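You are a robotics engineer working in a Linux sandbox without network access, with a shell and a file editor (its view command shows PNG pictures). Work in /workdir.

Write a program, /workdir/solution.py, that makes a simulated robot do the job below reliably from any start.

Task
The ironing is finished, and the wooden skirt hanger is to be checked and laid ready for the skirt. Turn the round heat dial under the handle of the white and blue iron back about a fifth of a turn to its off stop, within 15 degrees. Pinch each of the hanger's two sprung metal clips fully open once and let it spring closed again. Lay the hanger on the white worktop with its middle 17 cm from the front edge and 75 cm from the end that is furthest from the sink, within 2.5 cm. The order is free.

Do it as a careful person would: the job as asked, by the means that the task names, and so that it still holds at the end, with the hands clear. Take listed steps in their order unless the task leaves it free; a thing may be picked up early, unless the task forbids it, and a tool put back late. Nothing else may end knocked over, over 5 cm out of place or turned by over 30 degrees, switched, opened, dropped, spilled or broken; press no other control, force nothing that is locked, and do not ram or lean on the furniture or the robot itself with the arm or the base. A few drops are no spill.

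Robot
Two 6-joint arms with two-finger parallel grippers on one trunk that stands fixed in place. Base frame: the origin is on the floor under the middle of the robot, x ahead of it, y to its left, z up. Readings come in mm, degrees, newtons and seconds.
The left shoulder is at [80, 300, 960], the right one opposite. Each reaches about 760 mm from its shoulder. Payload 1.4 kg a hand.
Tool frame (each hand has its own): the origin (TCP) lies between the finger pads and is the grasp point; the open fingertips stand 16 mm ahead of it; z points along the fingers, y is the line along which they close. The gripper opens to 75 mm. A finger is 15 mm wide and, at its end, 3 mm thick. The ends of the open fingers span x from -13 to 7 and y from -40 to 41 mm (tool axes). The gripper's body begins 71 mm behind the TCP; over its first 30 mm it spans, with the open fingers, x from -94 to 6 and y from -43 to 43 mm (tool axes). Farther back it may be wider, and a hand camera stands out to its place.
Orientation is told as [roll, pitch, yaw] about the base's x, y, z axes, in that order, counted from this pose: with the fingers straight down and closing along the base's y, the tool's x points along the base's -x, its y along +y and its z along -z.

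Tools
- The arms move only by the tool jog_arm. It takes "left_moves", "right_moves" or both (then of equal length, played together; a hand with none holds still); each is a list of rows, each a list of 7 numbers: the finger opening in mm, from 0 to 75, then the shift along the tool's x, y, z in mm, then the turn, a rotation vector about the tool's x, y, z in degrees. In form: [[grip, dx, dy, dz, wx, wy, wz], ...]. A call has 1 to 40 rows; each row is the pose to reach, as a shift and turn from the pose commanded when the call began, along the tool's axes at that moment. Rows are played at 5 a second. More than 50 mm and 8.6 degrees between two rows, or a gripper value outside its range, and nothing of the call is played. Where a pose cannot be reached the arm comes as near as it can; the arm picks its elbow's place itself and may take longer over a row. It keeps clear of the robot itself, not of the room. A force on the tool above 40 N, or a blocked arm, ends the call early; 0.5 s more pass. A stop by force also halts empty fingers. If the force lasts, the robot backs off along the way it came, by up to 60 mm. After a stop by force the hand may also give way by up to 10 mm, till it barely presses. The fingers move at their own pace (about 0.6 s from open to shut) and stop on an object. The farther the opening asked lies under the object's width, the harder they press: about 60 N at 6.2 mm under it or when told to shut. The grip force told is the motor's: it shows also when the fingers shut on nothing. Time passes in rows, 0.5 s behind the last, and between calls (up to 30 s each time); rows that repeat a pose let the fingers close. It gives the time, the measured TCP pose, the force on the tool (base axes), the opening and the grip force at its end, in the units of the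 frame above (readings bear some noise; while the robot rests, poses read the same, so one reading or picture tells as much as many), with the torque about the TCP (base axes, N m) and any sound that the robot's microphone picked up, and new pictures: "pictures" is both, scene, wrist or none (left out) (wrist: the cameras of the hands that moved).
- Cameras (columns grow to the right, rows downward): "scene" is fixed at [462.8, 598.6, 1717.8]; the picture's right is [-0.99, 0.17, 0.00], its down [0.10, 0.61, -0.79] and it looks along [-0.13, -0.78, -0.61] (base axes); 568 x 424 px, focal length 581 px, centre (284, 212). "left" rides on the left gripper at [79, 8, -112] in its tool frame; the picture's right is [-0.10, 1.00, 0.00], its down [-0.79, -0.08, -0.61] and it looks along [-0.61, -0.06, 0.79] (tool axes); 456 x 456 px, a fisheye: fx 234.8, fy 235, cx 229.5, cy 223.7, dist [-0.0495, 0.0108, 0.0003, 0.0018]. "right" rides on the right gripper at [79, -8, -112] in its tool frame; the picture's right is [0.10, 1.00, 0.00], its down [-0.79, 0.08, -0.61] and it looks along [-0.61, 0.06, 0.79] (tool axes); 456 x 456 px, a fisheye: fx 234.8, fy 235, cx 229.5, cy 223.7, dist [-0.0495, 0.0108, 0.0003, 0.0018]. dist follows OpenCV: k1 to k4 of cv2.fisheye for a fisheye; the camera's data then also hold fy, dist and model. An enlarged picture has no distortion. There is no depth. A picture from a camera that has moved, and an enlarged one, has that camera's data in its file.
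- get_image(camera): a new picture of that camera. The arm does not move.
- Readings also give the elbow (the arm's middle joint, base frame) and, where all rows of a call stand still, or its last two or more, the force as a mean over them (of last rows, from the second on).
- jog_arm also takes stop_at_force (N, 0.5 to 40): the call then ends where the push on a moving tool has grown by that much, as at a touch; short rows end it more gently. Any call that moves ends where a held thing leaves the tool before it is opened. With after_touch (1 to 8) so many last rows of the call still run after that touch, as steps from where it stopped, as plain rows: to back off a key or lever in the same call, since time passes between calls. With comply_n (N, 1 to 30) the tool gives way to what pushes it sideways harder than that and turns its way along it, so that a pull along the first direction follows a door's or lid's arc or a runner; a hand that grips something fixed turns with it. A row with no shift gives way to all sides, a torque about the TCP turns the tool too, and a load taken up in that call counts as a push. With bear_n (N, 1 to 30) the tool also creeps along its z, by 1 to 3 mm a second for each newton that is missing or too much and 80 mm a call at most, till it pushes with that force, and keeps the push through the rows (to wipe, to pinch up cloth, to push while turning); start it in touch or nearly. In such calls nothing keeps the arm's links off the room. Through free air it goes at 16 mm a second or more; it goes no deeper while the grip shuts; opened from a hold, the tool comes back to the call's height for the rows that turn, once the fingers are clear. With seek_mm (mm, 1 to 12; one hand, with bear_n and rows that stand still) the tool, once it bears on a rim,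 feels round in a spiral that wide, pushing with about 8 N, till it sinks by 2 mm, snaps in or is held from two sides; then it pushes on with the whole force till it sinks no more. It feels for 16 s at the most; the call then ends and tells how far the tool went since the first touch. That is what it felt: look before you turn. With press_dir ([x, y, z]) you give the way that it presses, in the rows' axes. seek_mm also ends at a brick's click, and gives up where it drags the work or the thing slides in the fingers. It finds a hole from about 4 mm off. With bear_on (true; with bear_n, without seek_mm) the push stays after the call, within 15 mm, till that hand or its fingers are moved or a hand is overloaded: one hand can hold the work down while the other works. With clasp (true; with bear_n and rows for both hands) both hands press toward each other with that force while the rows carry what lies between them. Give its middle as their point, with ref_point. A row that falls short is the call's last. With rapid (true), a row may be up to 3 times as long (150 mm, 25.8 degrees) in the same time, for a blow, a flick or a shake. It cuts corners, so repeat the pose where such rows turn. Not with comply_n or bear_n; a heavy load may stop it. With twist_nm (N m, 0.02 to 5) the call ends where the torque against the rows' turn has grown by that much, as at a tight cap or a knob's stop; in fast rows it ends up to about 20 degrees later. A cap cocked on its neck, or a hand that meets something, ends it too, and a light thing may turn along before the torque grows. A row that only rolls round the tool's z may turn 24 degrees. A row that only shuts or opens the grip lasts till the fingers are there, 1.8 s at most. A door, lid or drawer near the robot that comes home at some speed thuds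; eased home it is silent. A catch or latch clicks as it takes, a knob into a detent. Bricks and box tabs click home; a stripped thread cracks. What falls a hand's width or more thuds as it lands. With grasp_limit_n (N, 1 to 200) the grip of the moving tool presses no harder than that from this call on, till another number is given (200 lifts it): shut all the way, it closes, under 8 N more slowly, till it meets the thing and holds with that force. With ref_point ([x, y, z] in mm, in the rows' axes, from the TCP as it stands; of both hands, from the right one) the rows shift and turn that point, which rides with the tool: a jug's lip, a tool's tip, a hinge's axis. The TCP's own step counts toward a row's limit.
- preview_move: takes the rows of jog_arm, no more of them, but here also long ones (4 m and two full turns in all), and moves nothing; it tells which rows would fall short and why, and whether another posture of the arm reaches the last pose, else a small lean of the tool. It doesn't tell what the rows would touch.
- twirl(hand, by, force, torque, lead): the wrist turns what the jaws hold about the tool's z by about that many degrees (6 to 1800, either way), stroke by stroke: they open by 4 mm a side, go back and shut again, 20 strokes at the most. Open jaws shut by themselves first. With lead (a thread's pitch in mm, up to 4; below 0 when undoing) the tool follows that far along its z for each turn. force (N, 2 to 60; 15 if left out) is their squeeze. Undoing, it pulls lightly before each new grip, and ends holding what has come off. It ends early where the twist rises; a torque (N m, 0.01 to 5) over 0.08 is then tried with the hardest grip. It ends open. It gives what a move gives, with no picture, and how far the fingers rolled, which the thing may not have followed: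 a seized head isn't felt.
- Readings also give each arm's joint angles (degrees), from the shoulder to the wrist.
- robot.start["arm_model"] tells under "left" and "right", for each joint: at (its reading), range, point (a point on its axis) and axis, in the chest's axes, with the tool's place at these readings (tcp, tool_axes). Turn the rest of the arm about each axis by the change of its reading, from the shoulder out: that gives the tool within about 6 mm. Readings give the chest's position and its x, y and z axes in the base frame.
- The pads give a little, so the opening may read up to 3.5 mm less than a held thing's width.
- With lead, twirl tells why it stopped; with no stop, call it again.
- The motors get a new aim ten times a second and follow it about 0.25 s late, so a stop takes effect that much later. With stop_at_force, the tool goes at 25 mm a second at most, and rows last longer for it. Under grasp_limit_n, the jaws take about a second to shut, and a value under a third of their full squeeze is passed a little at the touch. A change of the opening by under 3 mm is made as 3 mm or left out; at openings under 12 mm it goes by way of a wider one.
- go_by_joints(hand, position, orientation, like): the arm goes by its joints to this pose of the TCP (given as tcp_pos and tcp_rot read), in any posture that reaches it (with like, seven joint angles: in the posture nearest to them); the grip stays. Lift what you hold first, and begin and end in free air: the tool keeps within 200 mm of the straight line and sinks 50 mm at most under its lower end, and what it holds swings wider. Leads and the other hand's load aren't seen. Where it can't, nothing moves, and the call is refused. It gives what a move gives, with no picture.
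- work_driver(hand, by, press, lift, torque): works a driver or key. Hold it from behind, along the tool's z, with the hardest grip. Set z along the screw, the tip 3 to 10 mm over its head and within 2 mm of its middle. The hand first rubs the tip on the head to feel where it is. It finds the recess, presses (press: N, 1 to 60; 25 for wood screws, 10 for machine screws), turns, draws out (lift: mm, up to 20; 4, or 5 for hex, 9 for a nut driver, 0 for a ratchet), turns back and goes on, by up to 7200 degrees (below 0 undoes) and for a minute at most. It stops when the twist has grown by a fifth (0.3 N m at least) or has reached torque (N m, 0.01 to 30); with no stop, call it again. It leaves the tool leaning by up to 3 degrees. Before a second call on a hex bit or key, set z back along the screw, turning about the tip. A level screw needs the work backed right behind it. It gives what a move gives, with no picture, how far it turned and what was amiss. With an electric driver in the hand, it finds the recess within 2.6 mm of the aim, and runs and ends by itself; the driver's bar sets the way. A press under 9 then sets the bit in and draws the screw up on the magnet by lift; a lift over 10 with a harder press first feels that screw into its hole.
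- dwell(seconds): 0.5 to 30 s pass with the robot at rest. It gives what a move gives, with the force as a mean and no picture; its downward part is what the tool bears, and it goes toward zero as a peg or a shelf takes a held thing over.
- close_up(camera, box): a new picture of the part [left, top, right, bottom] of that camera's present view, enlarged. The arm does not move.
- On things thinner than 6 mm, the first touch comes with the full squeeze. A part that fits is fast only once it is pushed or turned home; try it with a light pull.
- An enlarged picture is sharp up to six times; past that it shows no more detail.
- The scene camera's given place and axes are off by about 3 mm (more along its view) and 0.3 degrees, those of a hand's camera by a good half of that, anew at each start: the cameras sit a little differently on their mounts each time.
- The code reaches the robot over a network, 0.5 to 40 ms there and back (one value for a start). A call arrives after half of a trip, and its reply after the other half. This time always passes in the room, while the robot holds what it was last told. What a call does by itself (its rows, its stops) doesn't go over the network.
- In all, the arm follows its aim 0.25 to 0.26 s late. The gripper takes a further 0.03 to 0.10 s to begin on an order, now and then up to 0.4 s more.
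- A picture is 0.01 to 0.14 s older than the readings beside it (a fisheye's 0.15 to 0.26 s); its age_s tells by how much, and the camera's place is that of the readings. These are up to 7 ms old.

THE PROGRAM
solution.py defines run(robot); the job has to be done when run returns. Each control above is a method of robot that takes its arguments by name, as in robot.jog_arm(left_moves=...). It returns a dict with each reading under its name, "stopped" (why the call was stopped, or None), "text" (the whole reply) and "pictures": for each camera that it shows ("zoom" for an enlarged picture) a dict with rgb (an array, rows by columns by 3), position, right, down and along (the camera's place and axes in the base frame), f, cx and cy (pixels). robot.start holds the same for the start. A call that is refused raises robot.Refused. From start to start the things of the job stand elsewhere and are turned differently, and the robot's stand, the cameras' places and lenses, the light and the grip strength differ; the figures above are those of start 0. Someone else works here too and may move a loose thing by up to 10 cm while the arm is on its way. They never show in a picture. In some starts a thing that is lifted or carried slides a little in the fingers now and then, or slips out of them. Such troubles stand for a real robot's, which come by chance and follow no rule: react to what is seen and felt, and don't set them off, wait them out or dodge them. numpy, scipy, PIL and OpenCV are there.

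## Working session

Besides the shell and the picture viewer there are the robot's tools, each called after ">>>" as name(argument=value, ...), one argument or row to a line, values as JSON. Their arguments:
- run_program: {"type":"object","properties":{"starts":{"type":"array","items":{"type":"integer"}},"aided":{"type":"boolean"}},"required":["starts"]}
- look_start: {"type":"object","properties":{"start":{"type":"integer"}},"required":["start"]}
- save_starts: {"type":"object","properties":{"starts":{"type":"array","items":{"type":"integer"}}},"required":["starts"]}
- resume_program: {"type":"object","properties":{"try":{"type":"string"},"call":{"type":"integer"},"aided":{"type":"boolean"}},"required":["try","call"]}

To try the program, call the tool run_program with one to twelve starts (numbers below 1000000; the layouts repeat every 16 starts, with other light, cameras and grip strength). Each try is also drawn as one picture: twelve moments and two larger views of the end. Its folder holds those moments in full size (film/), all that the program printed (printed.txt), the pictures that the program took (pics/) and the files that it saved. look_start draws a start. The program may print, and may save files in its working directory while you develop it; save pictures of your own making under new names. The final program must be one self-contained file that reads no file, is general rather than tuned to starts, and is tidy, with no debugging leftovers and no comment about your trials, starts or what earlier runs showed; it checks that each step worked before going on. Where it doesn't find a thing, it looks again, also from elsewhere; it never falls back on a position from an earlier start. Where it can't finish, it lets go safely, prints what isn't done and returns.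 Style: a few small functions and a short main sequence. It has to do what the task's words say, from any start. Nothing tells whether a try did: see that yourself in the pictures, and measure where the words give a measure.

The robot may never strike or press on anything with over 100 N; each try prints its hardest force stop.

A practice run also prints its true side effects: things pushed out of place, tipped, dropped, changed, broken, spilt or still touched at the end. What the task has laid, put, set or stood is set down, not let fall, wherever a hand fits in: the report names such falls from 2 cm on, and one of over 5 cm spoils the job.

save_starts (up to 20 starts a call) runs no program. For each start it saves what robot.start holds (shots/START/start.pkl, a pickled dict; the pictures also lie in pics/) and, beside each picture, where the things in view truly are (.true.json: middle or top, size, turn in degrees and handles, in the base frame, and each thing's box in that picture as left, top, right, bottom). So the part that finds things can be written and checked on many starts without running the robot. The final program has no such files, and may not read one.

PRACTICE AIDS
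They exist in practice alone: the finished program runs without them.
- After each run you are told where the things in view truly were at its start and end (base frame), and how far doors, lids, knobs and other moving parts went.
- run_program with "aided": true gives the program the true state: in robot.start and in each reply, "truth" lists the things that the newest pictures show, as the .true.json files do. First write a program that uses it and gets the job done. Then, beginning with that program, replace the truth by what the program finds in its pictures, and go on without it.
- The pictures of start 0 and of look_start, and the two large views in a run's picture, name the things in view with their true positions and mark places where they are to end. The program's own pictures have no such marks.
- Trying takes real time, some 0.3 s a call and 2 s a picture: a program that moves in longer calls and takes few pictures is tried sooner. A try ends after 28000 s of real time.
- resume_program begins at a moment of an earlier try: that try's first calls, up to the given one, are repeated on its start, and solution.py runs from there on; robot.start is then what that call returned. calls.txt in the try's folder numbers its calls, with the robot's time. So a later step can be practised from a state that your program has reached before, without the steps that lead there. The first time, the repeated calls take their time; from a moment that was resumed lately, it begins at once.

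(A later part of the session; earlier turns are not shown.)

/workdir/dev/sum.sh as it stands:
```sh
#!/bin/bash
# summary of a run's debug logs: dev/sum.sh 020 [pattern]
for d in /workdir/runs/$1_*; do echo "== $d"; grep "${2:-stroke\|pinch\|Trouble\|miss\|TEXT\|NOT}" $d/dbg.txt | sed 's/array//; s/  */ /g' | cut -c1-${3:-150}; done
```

```bash
cd /workdir && wc -l src/*.py && dev/sum.sh 027 'stroke\|VIEW\|far\|miss' 220
```

```text
   45 src/05_dbg.py
  101 src/10_base.py
  134 src/20_arm.py
   32 src/30_iron.py
  149 src/32_dial.py
  105 src/40_hanger.py
   38 src/42_top.py
  102 src/45_carry.py
  152 src/50_job.py
  858 total
== /workdir/runs/027_start206
VIEW scene [(179, 69), (54, 9)] (([ 438.6, -210.8, 916. ]), array([-1., -0., 0.])) (array([ 568.2, -629.1, 1018.3]), array([-0.5, -0.9, 0. ]))
VIEW scene [(180, 69), (52, 6)] (([ 438.4, -210.8, 916. ]), array([-1., -0., 0.])) (array([ 568.1, -629.5, 1018.3]), array([-0.5, -0.9, 0. ]))
VIEW left [(137, 35)] (([ 439.3, -221.4, 916. ]), array([-1., 0., 0.])) None
VIEW right [(158, 55), (89, 6)] (([ 441.7, -216.2, 916. ]), array([-1., -0., 0.])) None
far [-2.8 -9.8 -2.1]
stroke end [-16.6 3.5 -1.8] lag [ 5.1 37.9 -1.8] F [0.1 6.2 1.6]
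miss 9.3 scene [ 3. -8.8 0. ] [(53, 7), (63, 25), (63, 22), (97, 18), (51, 7), (38, 4)]
miss 16.3 left [ 9. -13.5 0. ] [(32, 1), (84, 15), (52, 7), (33, 1), (133, 28), (70, 30)]
== /workdir/runs/027_start213
VIEW scene [(167, 61), (2, 0)] (([ 509.4, -277.7, 916. ]), array([-1., 0., 0.])) (array([ 622.4, -513.5, 1018.3]), array([-0.3, -1. , 0. ]))
VIEW scene [(167, 62), (13, 1)] (([ 509.6, -277.6, 916. ]), array([-1., 0., 0.])) (array([ 622.4, -513.4, 1018.3]), array([-0.3, -1. , 0. ]))
VIEW left [(113, 23), (55, 5)] (([ 496.6, -283.9, 916. ]), array([-1. , 0.1, 0. ])) None
VIEW right [(143, 39), (94, 6), (49, 1), (32, 3)] (([ 511.8, -287.6, 916. ]), array([-1., -0., 0.])) None
far [-3.2 5. -2.7]
stroke end [-17.1 1.4 3.3] lag [ 2.9 34.9 0.6] F [2. 5.9 2.4]
miss 7.4 scene [-3.1 -6.8 0. ] [(160, 55), (4, 0), (69, 32), (69, 34), (154, 53), (71, 24)]
miss 4.1 scene [ 0.1 -4.1 0. ] [(71, 24), (71, 33), (72, 34), (154, 50), (7, 1), (71, 26)]
== /workdir/runs/027_start225
VIEW scene [(171, 62), (31, 4), (68, 8)] (([ 516.9, -274.8, 916. ]), array([-1., 0., 0.])) (array([ 621.4, -462.7, 1018.3]), array([-0.3, -0.9, 0. ]))
VIEW scene [(171, 61), (65, 7)] (([ 516.9, -274.8, 916. ]), array([-1., 0., 0.])) (array([ 621.4, -462.8, 1018.3]), array([-0.3, -0.9, 0. ]))
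VIEW left [(109, 8), (48, 2)] None None
VIEW right [(149, 46), (81, 6), (70, 6), (62, 3)] (([ 525.4, -278.1, 916. ]), array([-1., -0., 0.])) (array([ 639.4, -461.4, 1018.3]), array([-0.3, -1. , 0. ]))
far [-5.5 8.3 -0.5]
stroke end [-15. 1.1 8.3] lag [ 2.6 35.1 0.6] F [0. 6.6 3.7]
miss 5.6 scene [ 5.6 -0.3 0. ] [(66, 30), (175, 61), (60, 26), (62, 31), (164, 59), (78, 32)]
== /workdir/runs/027_start44
VIEW scene [(71, 10), (168, 60), (56, 13)] (([ 474.9, -247.9, 916. ]), array([-1., -0., 0.])) (array([ 571.4, -519.1, 1018.3]), array([-0.4, -0.9, 0. ]))
VIEW scene [(73, 10), (168, 61), (53, 12)] (([ 474.7, -247.9, 916. ]), array([-1., -0., 0.])) (array([ 571.5, -518.8, 1018.3]), array([-0.4, -0.9, 0. ]))
VIEW left [(129, 11)] (([ 464.7, -143.7, 916. ]), array([-1. , -0.1, 0. ])) None
VIEW right [(148, 43), (73, 7)] (([ 470.7, -252.2, 916. ]), array([-1., 0., 0.])) None
far [-2.4 4.5 2.9]
stroke end [-15.7 0.3 0.9] lag [ 1.1 34.5 -1.3] F [1. 5.7 3.4]
miss 14.5 scene [ 3.7 14.1 0. ] [(63, 26), (61, 23), (78, 11), (144, 72), (54, 11), (82, 38)]
miss 6.0 scene [3.5 4.9 0. ] [(68, 27), (73, 35), (76, 10), (166, 64), (56, 14), (85, 39)]
miss 7.0 scene [5.2 4.6 0. ] [(67, 27), (72, 36), (79, 12), (163, 61), (55, 13), (86, 37)]
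```

```bash
cd /workdir && cat src/10_base.py src/20_arm.py
```

```text
from contextlib import suppress

import cv2
import numpy as np
from scipy.ndimage import gaussian_filter1d, map_coordinates
from scipy.optimize import least_squares
from scipy.signal import find_peaks
from scipy.spatial.transform import Rotation

X, Y, Z = np.eye(3)
TOP = 910.0                                 # height of the worktop


class Trouble(Exception):
    """A step did not work."""


# ---------------------------------------------------------------- geometry

def unit(v):
    return np.asarray(v, float) / np.linalg.norm(v)


def spin(vector):
    """Rotation matrix of a rotation vector in degrees."""
    return Rotation.from_rotvec(np.asarray(vector, float), degrees=True).as_matrix()


def turn_of(matrix):
    return Rotation.from_matrix(matrix).as_rotvec(degrees=True)


def project(pic, points):
    """Pixels at which a picture shows points of the base frame."""
    d = np.asarray(points, float) - pic["position"]
    x, y, z = d @ pic["right"], d @ pic["down"], d @ pic["along"]
    if pic.get("model") == "fisheye":
        r = np.hypot(x, y) + 1e-9
        t = np.arctan2(r, z)
        scale = t * np.polyval([*pic["dist"][::-1], 1], t * t) / r
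    else:
        scale = 1 / np.maximum(z, 1e-3)
    return np.stack([pic["cx"] + pic["f"] * x * scale, pic["cy"] + pic.get("fy", pic["f"]) * y * scale], -1)


def rays(pic, pixels):
    """Unit lines of sight through pixels."""
    xy = (np.asarray(pixels, float) - [pic["cx"], pic["cy"]]) / [pic["f"], pic.get("fy", pic["f"])]
    z = np.ones_like(xy[..., :1])
    if pic.get("model") == "fisheye":
        r = t = np.linalg.norm(xy, axis=-1, keepdims=True) + 1e-9
        for _ in range(8):
            t = r / np.polyval([*pic["dist"][::-1], 1], t * t)
        xy, z = xy * np.sin(t) / r, np.cos(t)
    d = xy[..., :1] * pic["right"] + xy[..., 1:] * pic["down"] + z * pic["along"]
    return d / np.linalg.norm(d, axis=-1, keepdims=True)


def on_plane(pic, pixels, point, normal=Z):
    """Where the lines of sight through pixels meet a plane."""
    d = rays(pic, pixels)
    return pic["position"] + d * ((point - pic["position"]) @ normal / (d @ normal))[..., None]


def crossing(sights, guess):
    """The point on the last of some lines of sight that best fits the others and, much less so, a guess."""
    eye, way = sights[-1]
    slants = [(np.cross(w, way), np.cross(w, e - eye)) for e, w in sights] + [(0.1 * way, 0.1 * (guess - eye))]
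    return eye + way * sum(a @ b for a, b in slants) / sum(a @ a for a, _ in slants)


def sample(image, pixels):
    return map_coordinates(image, [pixels[..., 1], pixels[..., 0]], order=1, cval=0.0)


def blobs(mask, least):
    """The pixels of each connected part of a mask, the largest part first."""
    _, labels, stats, _ = cv2.connectedComponentsWithStats(mask.astype(np.uint8))
    order = 1 + np.argsort(-stats[1:, 4])
    return [np.argwhere(labels == k)[:, ::-1].astype(float) for k in order if stats[k, 4] >= least]


def channels(pic, blur=0.7):
    return cv2.GaussianBlur(pic["rgb"].astype(np.float32), (0, 0), blur).transpose(2, 0, 1)


def enlarge(robot, camera, pic, points):
    """A new, enlarged picture of the given points."""
    height, width = pic["rgb"].shape[:2]
    size = np.array([width, height])
    pixels = project(pic, points)
    half = size * np.clip((np.ptp(pixels, axis=0) / size).max(), 1 / 6, 0.9) / 2
    middle = np.clip((pixels.min(0) + pixels.max(0)) / 2, half, size - half)
    box = [int(v) for v in (*(middle - half), *(middle + half))]
    return robot.close_up(camera=camera, box=box)["pictures"]["zoom"]


def picture(robot, camera):
    return robot.get_image(camera=camera)["pictures"][camera]


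# -------------------------------------------------------------------- arms

JOINTS = [0, 1, 3, 4, 5, 6]                 # the third reading is a joint that these arms lack
STICTION = np.array([0.16, 0.58, 0.28, 0.25, 0.23, 0.15])     # degrees by which a moving joint trails
FOLDED = np.array([0, 4, 90, 85, 90, 0.0])  # joint angles that hold a hand above and before the worktop's edge
ASIDE = {"left": np.array([-70, 4, 90, 85, 90, 0.0]), "right": np.array([-15, 2, 30, 85, 90, 0.0])}
OVERLOOK = {"left": np.array([30, 10, 60, 85, 90, 0.0]), "right": np.array([20, 10, 60, 85, 90, 0.0])}


class Arm:
    """One arm: its kinematics, and moves that allow for the friction in its joints."""

    def __init__(self, robot, side):
        model, chest = robot.start["arm_model"][side], np.array(robot.start["chest position"])
        self.robot, self.side, self.grip = robot, side, 75.0
        self.zero, self.range, self.axes = (np.array(model[k])[JOINTS] for k in ("at", "range", "axis"))
        self.points = np.array(model["point"])[JOINTS] + chest
        self.home = np.array(model["tcp"]) + chest, spin(turn_of(np.array(model["tool_axes"]).T))
        self.read(robot.start)
        self.aim, self.bias, self.heard_thud = self.q.copy(), np.zeros(6), False

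    def read(self, reply):
        self.pos = np.array(reply[f"{self.side}_tcp_pos"])
        angles = reply[f"{self.side}_tcp_rot"]
        self.rot = Rotation.from_euler("xyz", angles, degrees=True).as_matrix() * [-1, 1, -1]
        self.width = reply[f"{self.side}_grip_width"]
        self.q = self.solve(self.pos, self.rot, np.array(reply[f"{self.side}_joint angles"])[JOINTS])[0]

    def pose(self, q):
        """Position and axes of the tool at these joint angles, and the Jacobian there."""
        rot, shift, points, axes = np.eye(3), np.zeros(3), [], []
        for point, axis, step in zip(self.points, self.axes, spin(self.axes * (q - self.zero)[:, None])):
            points.append(rot @ point + shift)
            axes.append(rot @ axis)
            shift, rot = shift + rot @ (point - step @ point), rot @ step
        pos = rot @ self.home[0] + shift
        return pos, rot @ self.home[1], np.vstack([np.radians(np.cross(axes, pos - points).T), np.transpose(axes)])

    def solve(self, pos, rot, q=(0, 40, 90, 20, 90, 0)):
        """Joint angles for a pose, and whether they reach it."""
        q = np.array(q, float)
        for _ in range(40):
            here, axes, jacobian = self.pose(q)
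            error = np.r_[pos - here, turn_of(rot @ axes.T)]
            if np.linalg.norm(error) < 0.01:
                break
            step = np.linalg.solve(jacobian.T @ jacobian + 1e-3 * np.eye(6), jacobian.T @ error)
            q = np.clip(q + step / max(1, abs(step).max() / 20), *self.range.T)
        return q, np.linalg.norm(error) < 0.5

    def slack(self, pos, rot):
        """Degrees left to the nearest joint limit at a pose, or -1 out of reach."""
        q, reached = self.solve(pos, rot)
        return abs(self.range - q[:, None]).min() if reached else -1

    def send(self, aims):
        """Play joint aims as rows."""
        for first in range(0, len(aims), 40):
            part = aims[first:first + 40]
            pos, rot, _ = self.pose(self.aim)
            rows = [[self.grip, *(rot.T @ (p - pos)).tolist(), *turn_of(rot.T @ r).tolist()]
                    for p, r, _ in map(self.pose, part)]
            reply = self.robot.jog_arm(**{f"{self.side}_moves": rows})
            self.read(reply)
            self.aim, self.heard_thud = part[-1], "thud" in reply["text"]
            DBG.reply(self, reply)
            if reply["stopped"] or "out of reach" in reply["text"]:
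                self.aim, self.bias = self.q.copy(), np.zeros(6)
                raise Trouble(f"the {self.side} arm {reply['stopped'] or 'fell short'}")

    def follow(self, path, touching=False):
        """Go through joint angles, leading each joint by what it trails. In free air, learn from the miss."""
        lead, last, aims = np.clip(self.aim - self.q - self.bias, -STICTION, STICTION), self.q, []
        for q in path:
            moving = abs(q - last) > 0.04
            lead = np.where(moving, np.sign(q - last) * STICTION, lead)
            last = np.where(moving, q, last)
            aims.append(np.clip(last + lead + self.bias, *(self.range + [0.3, -0.3]).T))
        relax = np.linspace(self.aim, aims[0], 2 + int(self.gap(self.aim, aims[0]) / 20))[1:-1]
        self.send([*relax, *aims, aims[-1]])
        if not touching:
            if self.gap(self.q, last) > 30:
                raise Trouble(f"the {self.side} arm was held up")
            self.bias = np.clip(self.bias + 0.3 * (last - self.q), -2, 2)

    def gap(self, a, b):
        """How far apart the tool is at two sets of joint angles, a degree of turn counting as 5 mm."""
        (p, r, _), (q, s, _) = self.pose(a), self.pose(b)
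        return max(np.linalg.norm(p - q), 5 * np.linalg.norm(turn_of(r @ s.T)))

    def goal(self, pos, rot, near=None):
        q, reached = self.solve(pos, rot) if near is None else self.solve(pos, rot, near)
        if not reached:
            raise Trouble(f"a pose is out of the {self.side} arm's reach")
        return q

    def swing(self, q):
        """Go to joint angles by turning all joints evenly."""
        path = np.linspace(self.q, q, 21)
        self.follow(self.q + (q - self.q) * eased(20 * max(map(self.gap, path, path[1:])) / 25)[:, None])

    def travel(self, q):
        """Go to joint angles the safe way: fold up, turn the shoulder, reach out."""
        for via in (np.r_[self.q[0], FOLDED[1:]], np.r_[q[0], FOLDED[1:]], q):
            if abs(via - self.q).max() > 3 and abs(q - self.q).max() > 3:
                self.swing(via)

    def slide(self, places, rot=None, step=15, touching=False):
        """Go through one or more places along straight lines, by about `step` mm a row."""
        turn = np.zeros(3) if rot is None else turn_of(rot @ self.rot.T)
        path, start = [self.q], self.pos
        for end in np.atleast_2d(places):
            for t in eased(max(np.linalg.norm(end - start) / step, np.linalg.norm(turn) / min(4, step))):
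                path.append(self.goal(start + t * (end - start), spin((t - 1) * turn) @ (self.rot if rot is None else rot), path[-1]))
            start, turn = end, np.zeros(3)
        self.follow(path[1:], touching)

    def fingers(self, opening):
        """Open or shut the fingers with the arm at rest; gives their measured opening."""
        self.grip = float(opening)
        self.send([self.aim] * 4)
        return self.width

    def holds_bar(self):
        return self.grip == 0 and 11 < self.fingers(0) < 20


def eased(rows):
    """Fractions of a move, row by row, that begin and end slowly."""
    rows = int(np.ceil(rows))
    steps = np.r_[0.5, np.ones(max(rows - 1, 0)), 0.6, 0.3]
    return np.cumsum(steps) / steps.sum()
```

```bash
cd /workdir && cat src/05_dbg.py src/30_iron.py src/32_dial.py src/40_hanger.py
```

```text
import pickle as _pk, numpy as _np
_np.set_printoptions(precision=1,suppress=True,linewidth=170)
import builtins as _b
def print(*a):
    with open('dbg.txt','a') as f: _b.print(*a,file=f)
    if str(a[0]).startswith(('Trouble','NOT')): _b.print(*a)
class DBG:
    verbose=False
    @staticmethod
    def reply(arm,o):
        DBG.last=o
        ex=[t for t in o['text'].split('\n') if not t.startswith(('time_s','left_','right_','chest','right joints','left joints'))]
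        if ex: print('TEXT',ex)
    @staticmethod
    def settle(arm,pos,rot):
        if DBG.verbose: print('   err',arm.pos-pos,'%.1f'%_np.linalg.norm(arm.pos-pos),'dq',_np.array2string(arm.q-arm.goal(pos,rot,arm.q),precision=2),'bias',_np.array2string(arm.bias,precision=2))
    @staticmethod
    def save(name,obj): _pk.dump(obj,open(name+'.pkl','wb'))
def truth(o): return {t['name']:t for t in o['truth']}
def _dial(arm,dial,iron,angle,start=0):
    o=DBG.last; t=''
    if 'truth' in o and 'steam iron heat dial' in truth(o): T=truth(o)['steam iron heat dial']; t='true %s %s'%(T['now'],T['pivot'])
    print('nib',(arm.pos+arm.rot@NIB-dial)@iron-start,'dial',dial.round(),'werr',turn_of(iron@iron_axes(-110).T).round(),'ang',angle and round(angle,1),'n',len(DBG.fit[0]),'res %.1f'%abs(DBG.fit[1][:6]).max(),t)
DBG.stroke=lambda arm,dial,iron: print('stroke end',(arm.pos+arm.rot@NIB-dial)@iron,'lag',(arm.pos-arm.pose(arm.aim)[0])@iron,'F',DBG.last['right_ft_force']@iron)
DBG.dial=_dial
def _th():
    t=DBG.last.get('truth') and truth(DBG.last).get('skirt hanger')
    return (t['centre'],t['yaw'],t['tilt']) if t else ''
def _bar(arm,bar,hanger):
    print(arm.side,'bar',DBG.scores[-1:],bar and (bar[0]-hanger[0])[:2],bar and turn_of(bar[1]@hanger[1].T)[2].round(1))
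DBG.bar=_bar
def _at(arm,pos,name):
    print(arm.side,name,'err',arm.pos-pos,'lag',arm.pos-arm.pose(arm.aim)[0],'F',DBG.last[arm.side+'_ft_force'],'w',arm.width,'t',DBG.last['time_s'],_th())
DBG.at=_at
DBG.scores=[]
DBG.held=lambda d,s: print(' held',d,'%.1f'%_np.degrees(s))
def _pinch(arm,h,clip,deeper,k):
    t=''
    if 'truth' in DBG.last:
        T=truth(arm.robot.get_image(camera='right')); t=T.get('skirt hanger %s clip'%('right' if clip>0 else 'left'))
        t=t and (t['now'],(t['pivot']-h[0])@h[1]-[110*clip,-10,8])
    print(' pinch',clip,deeper,'err',(arm.pos-pinch_pose(h,clip,-deeper)[0])@h[1],'lag',arm.pos-arm.pose(arm.aim)[0],'w',arm.width,t)
DBG.pinch=_pinch
DBG.say=print
DBG.worktop=lambda w: print('goal',w[0]+141*w[1]+750*w[2],'yaw %.2f'%_np.degrees(w[1][1]),_np.array(DBG.top))
# ---------------------------------------------------------------- the iron
# Its frame: the origin is the middle of the dial's face; seen from the handle, x points to
# the right, y up to the iron's tip and z out of the dial. It stands on its heel.

IRON_LEAN = 9.0                             # degrees by which the dial faces downward
DIAL_HEIGHT = 108.3
TANK_SEEN = np.array([-14.3, 16.7, -24.1])  # where the middle of the blue tank shows from the side
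BUTTON_SEEN = np.array([2.6, 56.4, 71.0])   # the same of the blue steam button on the handle


def blueness(pic):
    r, g, b = channels(pic)
    return (np.minimum(g, b) - r) / (np.maximum(g, b) + 15) * (b > 0.8 * g)


def iron_axes(yaw):
    return spin(yaw * Z) @ np.column_stack([X, Z, -Y]) @ spin(IRON_LEAN * X)


def find_iron(pic):
    """The iron's frame from the blue tank and button in a scene picture, or None."""
    parts = blobs(blueness(pic) > 0.13, 8)
    if len(parts) < 2:
        return None
    offsets = [iron_axes(0) @ point for point in (TANK_SEEN, BUTTON_SEEN)]
    tank, button = (on_plane(pic, part.mean(0), (TOP + DIAL_HEIGHT + offset[2]) * Z)
                    for part, offset in zip(parts, offsets))
    seen, known = button - tank, offsets[1] - offsets[0]
    if abs(np.linalg.norm(seen) - np.linalg.norm(known)) > 20:
        return None
    yaw = np.degrees(np.arctan2(seen[1], seen[0]) - np.arctan2(known[1], known[0]))
    return tank - spin(yaw * Z) @ offsets[0], iron_axes(yaw)


MARKS = np.array([[-0.5, 53.6, 67.8], [-27.1, 113.3, -39.8], [-34.3, -70.4, -19.5]])   # button; tank's near corners
DISC, DISC_THICK, RIB_HIGH = 23.9, 2.5, 7.1  # radius and thickness of the dial; height of its rib
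RISE = 17.0                                 # degrees by which the fingers come from above
NIB = np.array([-5.0, 3.0, 16.0])           # the corner of the shut fingers that works the rib (tool axes)
STAND_OFF = [-55, 35, 12]                   # with the nib here, the hand's camera sees the whole dial
STROKES = (2.3, 20), (1.5, 35), (2.5, 35), (3.5, 40)    # the nib's height over the face, and its follow-through


def landmarks(pic, dial, iron):
    """Pixels of the steam button and the tank's two near corners in a hand picture."""
    parts = blobs(blueness(pic) > 0.13, 100)
    if len(parts) < 2:
        return None
    flat = [(on_plane(pic, part, dial - 15 * iron[:, 2], iron[:, 2]) - dial) @ iron for part in parts[:4]]
    button = int(np.argmax([f.mean(0) @ [1, 1, 0] for f in flat]))
    tank, flat = (np.vstack([v for k, v in enumerate(values[:4]) if k != button]) for values in (parts, flat))
    reach = flat @ np.transpose([unit([-0.5, 1, 0]), unit([-1, -1, 0])])
    weights = np.exp(reach - reach.max(0))
    return np.vstack([parts[button].mean(0), (weights / weights.sum(0)).T @ tank])


def rim_pixels(pic, dial, iron):
    """Pixels on the dial's outline against the blue tank, and the height of each over its face."""
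    radial = spin(np.arange(0, 360, 4)[:, None] * Z) @ X @ iron.T
    height = np.where(radial @ (pic["position"] - dial) > 0, -DISC_THICK, 0)
    steps = DISC + np.linspace(-4, 4, 81)
    pixels = project(pic, dial + radial[:, None] * steps[:, None] + height[:, None, None] * iron[:, 2])
    blue = sample(blueness(pic), pixels)
    good = (blue[:, :8].max(1) < 0.05) & (blue[:, -8:].min(1) > 0.13)
    edge = gaussian_filter1d(np.minimum(blue, 0.25), 2, order=1).argmax(1)
    return pixels[np.arange(len(edge)), edge][good], height[good]


def fit_iron(view, marks, dial, iron, zoom=None):
    """The iron's frame that best explains the landmarks and, if given, an enlarged dial; and the misfit."""
    pixels, height = rim_pixels(zoom, dial, iron) if zoom else (np.zeros((0, 2)), np.zeros(0))

    def misfit(v):
        origin, axes = dial + v[:3], spin(v[3:]) @ iron
        rim = (on_plane(zoom or view, pixels, origin + height[:, None] * axes[:, 2], axes[:, 2]) - origin) @ axes
        return np.r_[((project(view, origin + MARKS @ axes.T) - marks) / [[1], [1], [2]]).ravel(),
                     np.hypot(rim[:, 0], rim[:, 1]) - DISC, v[3:] / 5]
    fit = least_squares(misfit, np.zeros(6), loss="soft_l1")
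    DBG.fit = pixels, fit.fun
    return dial + fit.x[:3], spin(fit.x[3:]) @ iron, abs(fit.fun[:6]).max()


def dial_angle(zoom, dial, iron):
    """Degrees that the dial stands from off, by its red mark; None if that is hidden."""
    r, g, b = channels(zoom)
    for part in blobs(r > 1.6 * np.maximum(g, b) + 10, 30):
        x, y, _ = (on_plane(zoom, part.mean(0), dial + RIB_HIGH * iron[:, 2], iron[:, 2]) - dial) @ iron
        if 10 < np.hypot(x, y) < 20:
            return np.degrees(np.arctan2(y, -x))
    return None


def see_dial(robot, dial, iron):
    """The iron's frame and the dial's angle, from the right hand's camera."""
    view = picture(robot, "right")
    marks = landmarks(view, dial, iron)
    if marks is None:
        raise Trouble("the hand camera does not show the iron")
    dial, iron, _ = fit_iron(view, marks, dial, iron)
    zoom = enlarge(robot, "right", view, dial + 35 * np.vstack([iron.T[:2], -iron.T[:2]]))
    dial, iron, misfit = fit_iron(view, marks, dial, iron, zoom)
    if misfit > 4:
        raise Trouble("the hand camera does not show the iron clearly")
    return dial, iron, dial_angle(zoom, dial, iron)


def stylus_axes(iron, slant=39, rise=RISE):
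    """Tool axes that reach in under the handle with the fingers' sloping edge along the dial."""
    return iron @ spin(-rise * Z) @ spin(slant * Y) @ np.column_stack([Z, -Y, X])


def nib_of(arm, dial, iron):
    return (arm.pos + arm.rot @ NIB - dial) @ iron


def move_nib(arm, dial, iron, places, **how):
    """Take the nib through places of the iron's frame. The wrist's readings lean, the arm's shifts do not."""
    upright = iron_axes(np.degrees(np.arctan2(iron[1, 0], iron[0, 0])))
    rot = stylus_axes(iron)
    now = (arm.pos + rot @ NIB - dial) @ iron
    arm.slide(arm.pos + (np.array(places) - now) @ upright.T, rot, **how)


def touch_face(robot, arm, dial, iron):
    """Rest the nib on the dial's face; gives how high the camera then takes it to be."""
    for height, touching in ((9, False), (-5, True)):
        move_nib(arm, dial, iron, [-13, -13, height], step=3 if touching else 8, touching=touching)
        dial, iron, _ = see_dial(robot, dial, iron)
        DBG.dial(arm, dial, iron, _)
    face = nib_of(arm, dial, iron)[2]
    move_nib(arm, dial, iron, [[-20, -13, 13], [-45, 0, 15], STAND_OFF], step=8, touching=True)
    return face


def stroke_dial(robot, arm, dial, iron, angle, height, follow):
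    """Set the nib over the rib's red end, `height` mm off the dial's face, and press that end round.

    The arm is soft: it makes its force by aiming `follow` mm and more beyond the rib."""
    fingers, push = spin(-RISE * Z), spin(-min(38, 10 + 0.5 * angle) * Z) @ -Y
    start = spin(-angle * Z) @ [-21, 4, height] + fingers @ [4, 8, 0]
    move_nib(arm, dial, iron, start + [-17, 6, 3], step=6)
    dial, iron, _ = see_dial(robot, dial, iron)
    DBG.dial(arm, dial, iron, _, start)
    for _ in range(3):
        move_nib(arm, dial, iron, start, step=6)
        DBG.say('read', nib_of(arm, dial, iron) - start, 'lag', (arm.pos - arm.pose(arm.aim)[0]) @ iron)
        if np.all(abs(nib_of(arm, dial, iron) - start) < [2.5, 4, 1.5]):
            break
    way = start + np.cumsum([fingers @ [0, -14, 0], 30 * push, [0, -follow, 0]], axis=0)
    move_nib(arm, dial, iron, way, step=3, touching=True)
    DBG.stroke(arm, dial, iron)
    move_nib(arm, dial, iron, [nib_of(arm, dial, iron) + [0, 10, 0], [-35, 25, 11]], step=5, touching=True)


def face_dial(robot, arm, dial, iron):
    """Bring the shut fingers before the iron; gives its frame as the hand's camera sees it."""
    arm.fingers(0)
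    arm.travel(arm.goal(dial + iron @ [-115, 45, 70], stylus_axes(iron, slant=50, rise=27)))
    dial, iron, _ = see_dial(robot, dial, iron)
    DBG.dial(arm, dial, iron, _)
    return dial, iron


def dial_to_off(robot, arm, dial, iron):
    """Reach in under the handle, stroke the dial till it is seen at off, and come out again."""
    outside, face = arm.q, None
    for stroke in (*STROKES, None):
        move_nib(arm, dial, iron, STAND_OFF)
        dial, iron, angle = see_dial(robot, dial, iron)
        DBG.dial(arm, dial, iron, angle)
        if angle is None or angle < 4 or stroke is None:
            break
        if face is None:
            face = touch_face(robot, arm, dial, iron)
        height, follow = stroke
        stroke_dial(robot, arm, dial, iron, angle, face + height, follow)
    arm.swing(outside)
    arm.travel(FOLDED)
    if angle is None or angle > 10:
        raise Trouble("the dial was not seen at its off stop")




# -------------------------------------------------------------- the hanger
# Its frame: the origin is the middle of the bar, y points to the hook and z out of the
# side that carries the clips' levers.

CLIP_AT, BAR_HEIGHT = 110.0, TOP + 6
MIDDLE = 7.0                                # from the bar's axis to the middle of the whole hanger
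# Places along the bar where bare wood begins or ends, their heights over its top face, and their weights.
WHOLE_BAR = np.array([[-170, -150, -121, -99, 99, 121, 150, 170],
                      [-1, -1, 4, 4, 4, 4, -1, -1], [1, -2, 4, -4, 4, -4, 2, -1]])
NEAR_END = np.array([[20, 99, 121, 150, 170], [0, 6, 6, 0, 0], [-1, 4, -4, 2, -1]])


def middle(hanger):
    return hanger[0] + MIDDLE * hanger[1][:, 1]


def plan_view(pic, centre, along, half, normal=Z, step=1.5):
    """A grid on a plane, how far its colour stands out as a wooden stripe, and its brightness."""
    a, b = (np.arange(-h, h, step) for h in half)
    grid = centre + a[:, None, None] * np.cross(normal, along) + b[None, :, None] * along
    pixels = project(pic, grid)
    r, g, b = channels(pic)
    wood = sample((r - b) * (g > 0.55 * r), pixels)
    return grid, cv2.morphologyEx(wood, cv2.MORPH_TOPHAT, np.ones((31, 31))), sample(r, pixels)


def match_bar(pic, point, along, pattern):
    """Slide a pattern of wood and clips along a stripe: the best score (0 if it is no sharp peak) and its place."""
    _, wood, light = plan_view(pic, point, along, (60, 400))
    wood, light, at = wood[37:44].mean(0), light[37:44].mean(0), np.arange(-400, 400, 1.5)
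    share = np.clip(wood / max(1, np.percentile(wood[abs(at) < 40], 75)), 0, 1)
    total = 1.5 * np.cumsum((share - 0.5) * (light > 45))
    eye, shifts = pic["position"] - point, np.arange(-160, 160, 0.5)
    seen = eye @ along + (shifts[:, None] + pattern[0] - eye @ along) / (1 - pattern[1] / eye[2])
    scores = np.interp(seen, at + 0.75, total) @ pattern[2]
    shift = shifts[scores.argmax()]
    sharp = scores.max() - scores[abs(shifts - shift) > 10].max() > 10
    DBG.scores.append((round(scores.max()), round(scores.max() - scores[abs(shifts - shift) > 10].max())))
    return scores.max() * sharp, point + shift * along


def find_bars(pic, near, along, half, pattern, least, bridge=1):
    """Score and frame of each stripe around a point that fits a pattern, pointing about `along`; the best first.

    Pieces that lie in line, less than `bridge` grid steps apart, count as one stripe."""
    grid, wood, _ = plan_view(pic, np.r_[near[:2], BAR_HEIGHT + 5], along, half)
    bars = []
    for part in blobs(cv2.morphologyEx(np.uint8(wood > 22), cv2.MORPH_CLOSE, np.ones((1, bridge))), 250)[:8]:
        points = grid[tuple(part.astype(int).T[::-1])]
        spread, ways = np.linalg.eigh(np.cov(points.T))
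        if spread[2] > 18 ** 2 and spread[1] < 11 ** 2:
            way = ways[:, 2] * np.sign(ways[:, 2] @ along)
            score, centre = match_bar(pic, points.mean(0), way, pattern)
            bars.append((score, centre - 5 * Z, np.column_stack([way, np.cross(Z, way), Z])))
    return sorted((bar for bar in bars if bar[0] > least), key=lambda bar: -bar[0])


def find_hanger(pic, goal):
    """The frame of the hanger lying on the worktop, or None. Laid at its goal, a part of it is enough."""
    along = goal[1][:, 0]
    whole = find_bars(pic, 500 * X - 50 * Y, -X, (480, 360), WHOLE_BAR, 85)
    ends = find_bars(pic, goal[0] + 95 * along, along, (60, 80), NEAR_END, 40, bridge=21)
    for score, centre, axes in whole + ends:
        if np.linalg.norm(centre - goal[0]) < 35 and axes[:, 0] @ along > 0.97:
            return centre, axes
        if score > 105:
            left, right = (plan_view(pic, centre + side * axes[:, 1], axes[:, 0], (15, 25))[2] for side in (34, -34))
            hook_on_right = abs(np.diff(right)).mean() > abs(np.diff(left)).mean()
            DBG.detail = abs(np.diff(right)).mean(), abs(np.diff(left)).mean()
            return centre, axes @ spin(180 * hook_on_right * Z)
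    return None


def refind_hanger(pic, hanger, end, within):
    """The hanger's frame from the picture of a hand that hovers over one end of it."""
    centre, axes = hanger
    for _, seen, ways in find_bars(pic, centre + 55 * end * axes[:, 0], end * axes[:, 0], (75, 75), NEAR_END, 40):
        if np.linalg.norm(seen - centre) < within:
            return seen, ways * [end, end, 1]
    raise Trouble("the hanger is no longer where it was seen")


def refind_held(pic, hanger, clip, sights):
    """The frame of the hanger in the other hand, from the end of its bar as seen from the hook's side.

    Adds the line of sight to that end to the earlier ones, which give its distance."""
    centre, axes = hanger
    end = np.array([149, -6, 0]) * clip
    grid, wood, _ = plan_view(pic, centre + axes @ (end - 35 * clip * X), axes[:, 0], (60, 85), axes[:, 1], 1.0)
    parts = blobs(wood > 22, 400)
    if not parts:
        raise Trouble("the hand camera does not show the held bar")
    x, y, z = ((grid[tuple(parts[0].astype(int).T[::-1])] - centre) @ axes).T
    tip = clip * np.percentile(clip * x, 99.5)
    near = abs(x - tip) < 75
    slope, height = np.polyfit(x[near] - tip, z[near], 1)
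    sights.append((pic["position"], unit(centre + axes @ [tip, y[0], height] - pic["position"])))
    seen = crossing(sights, centre + axes @ end)
    DBG.held((seen - centre) @ axes - end, slope)
    if abs(slope) > 0.3 or np.linalg.norm(seen - centre - axes @ end) > 50:
        raise Trouble("the bar has shifted in the fingers")
    axes = axes @ spin(-np.degrees(np.arctan(slope)) * Y)
    return seen - axes @ end, axes
```

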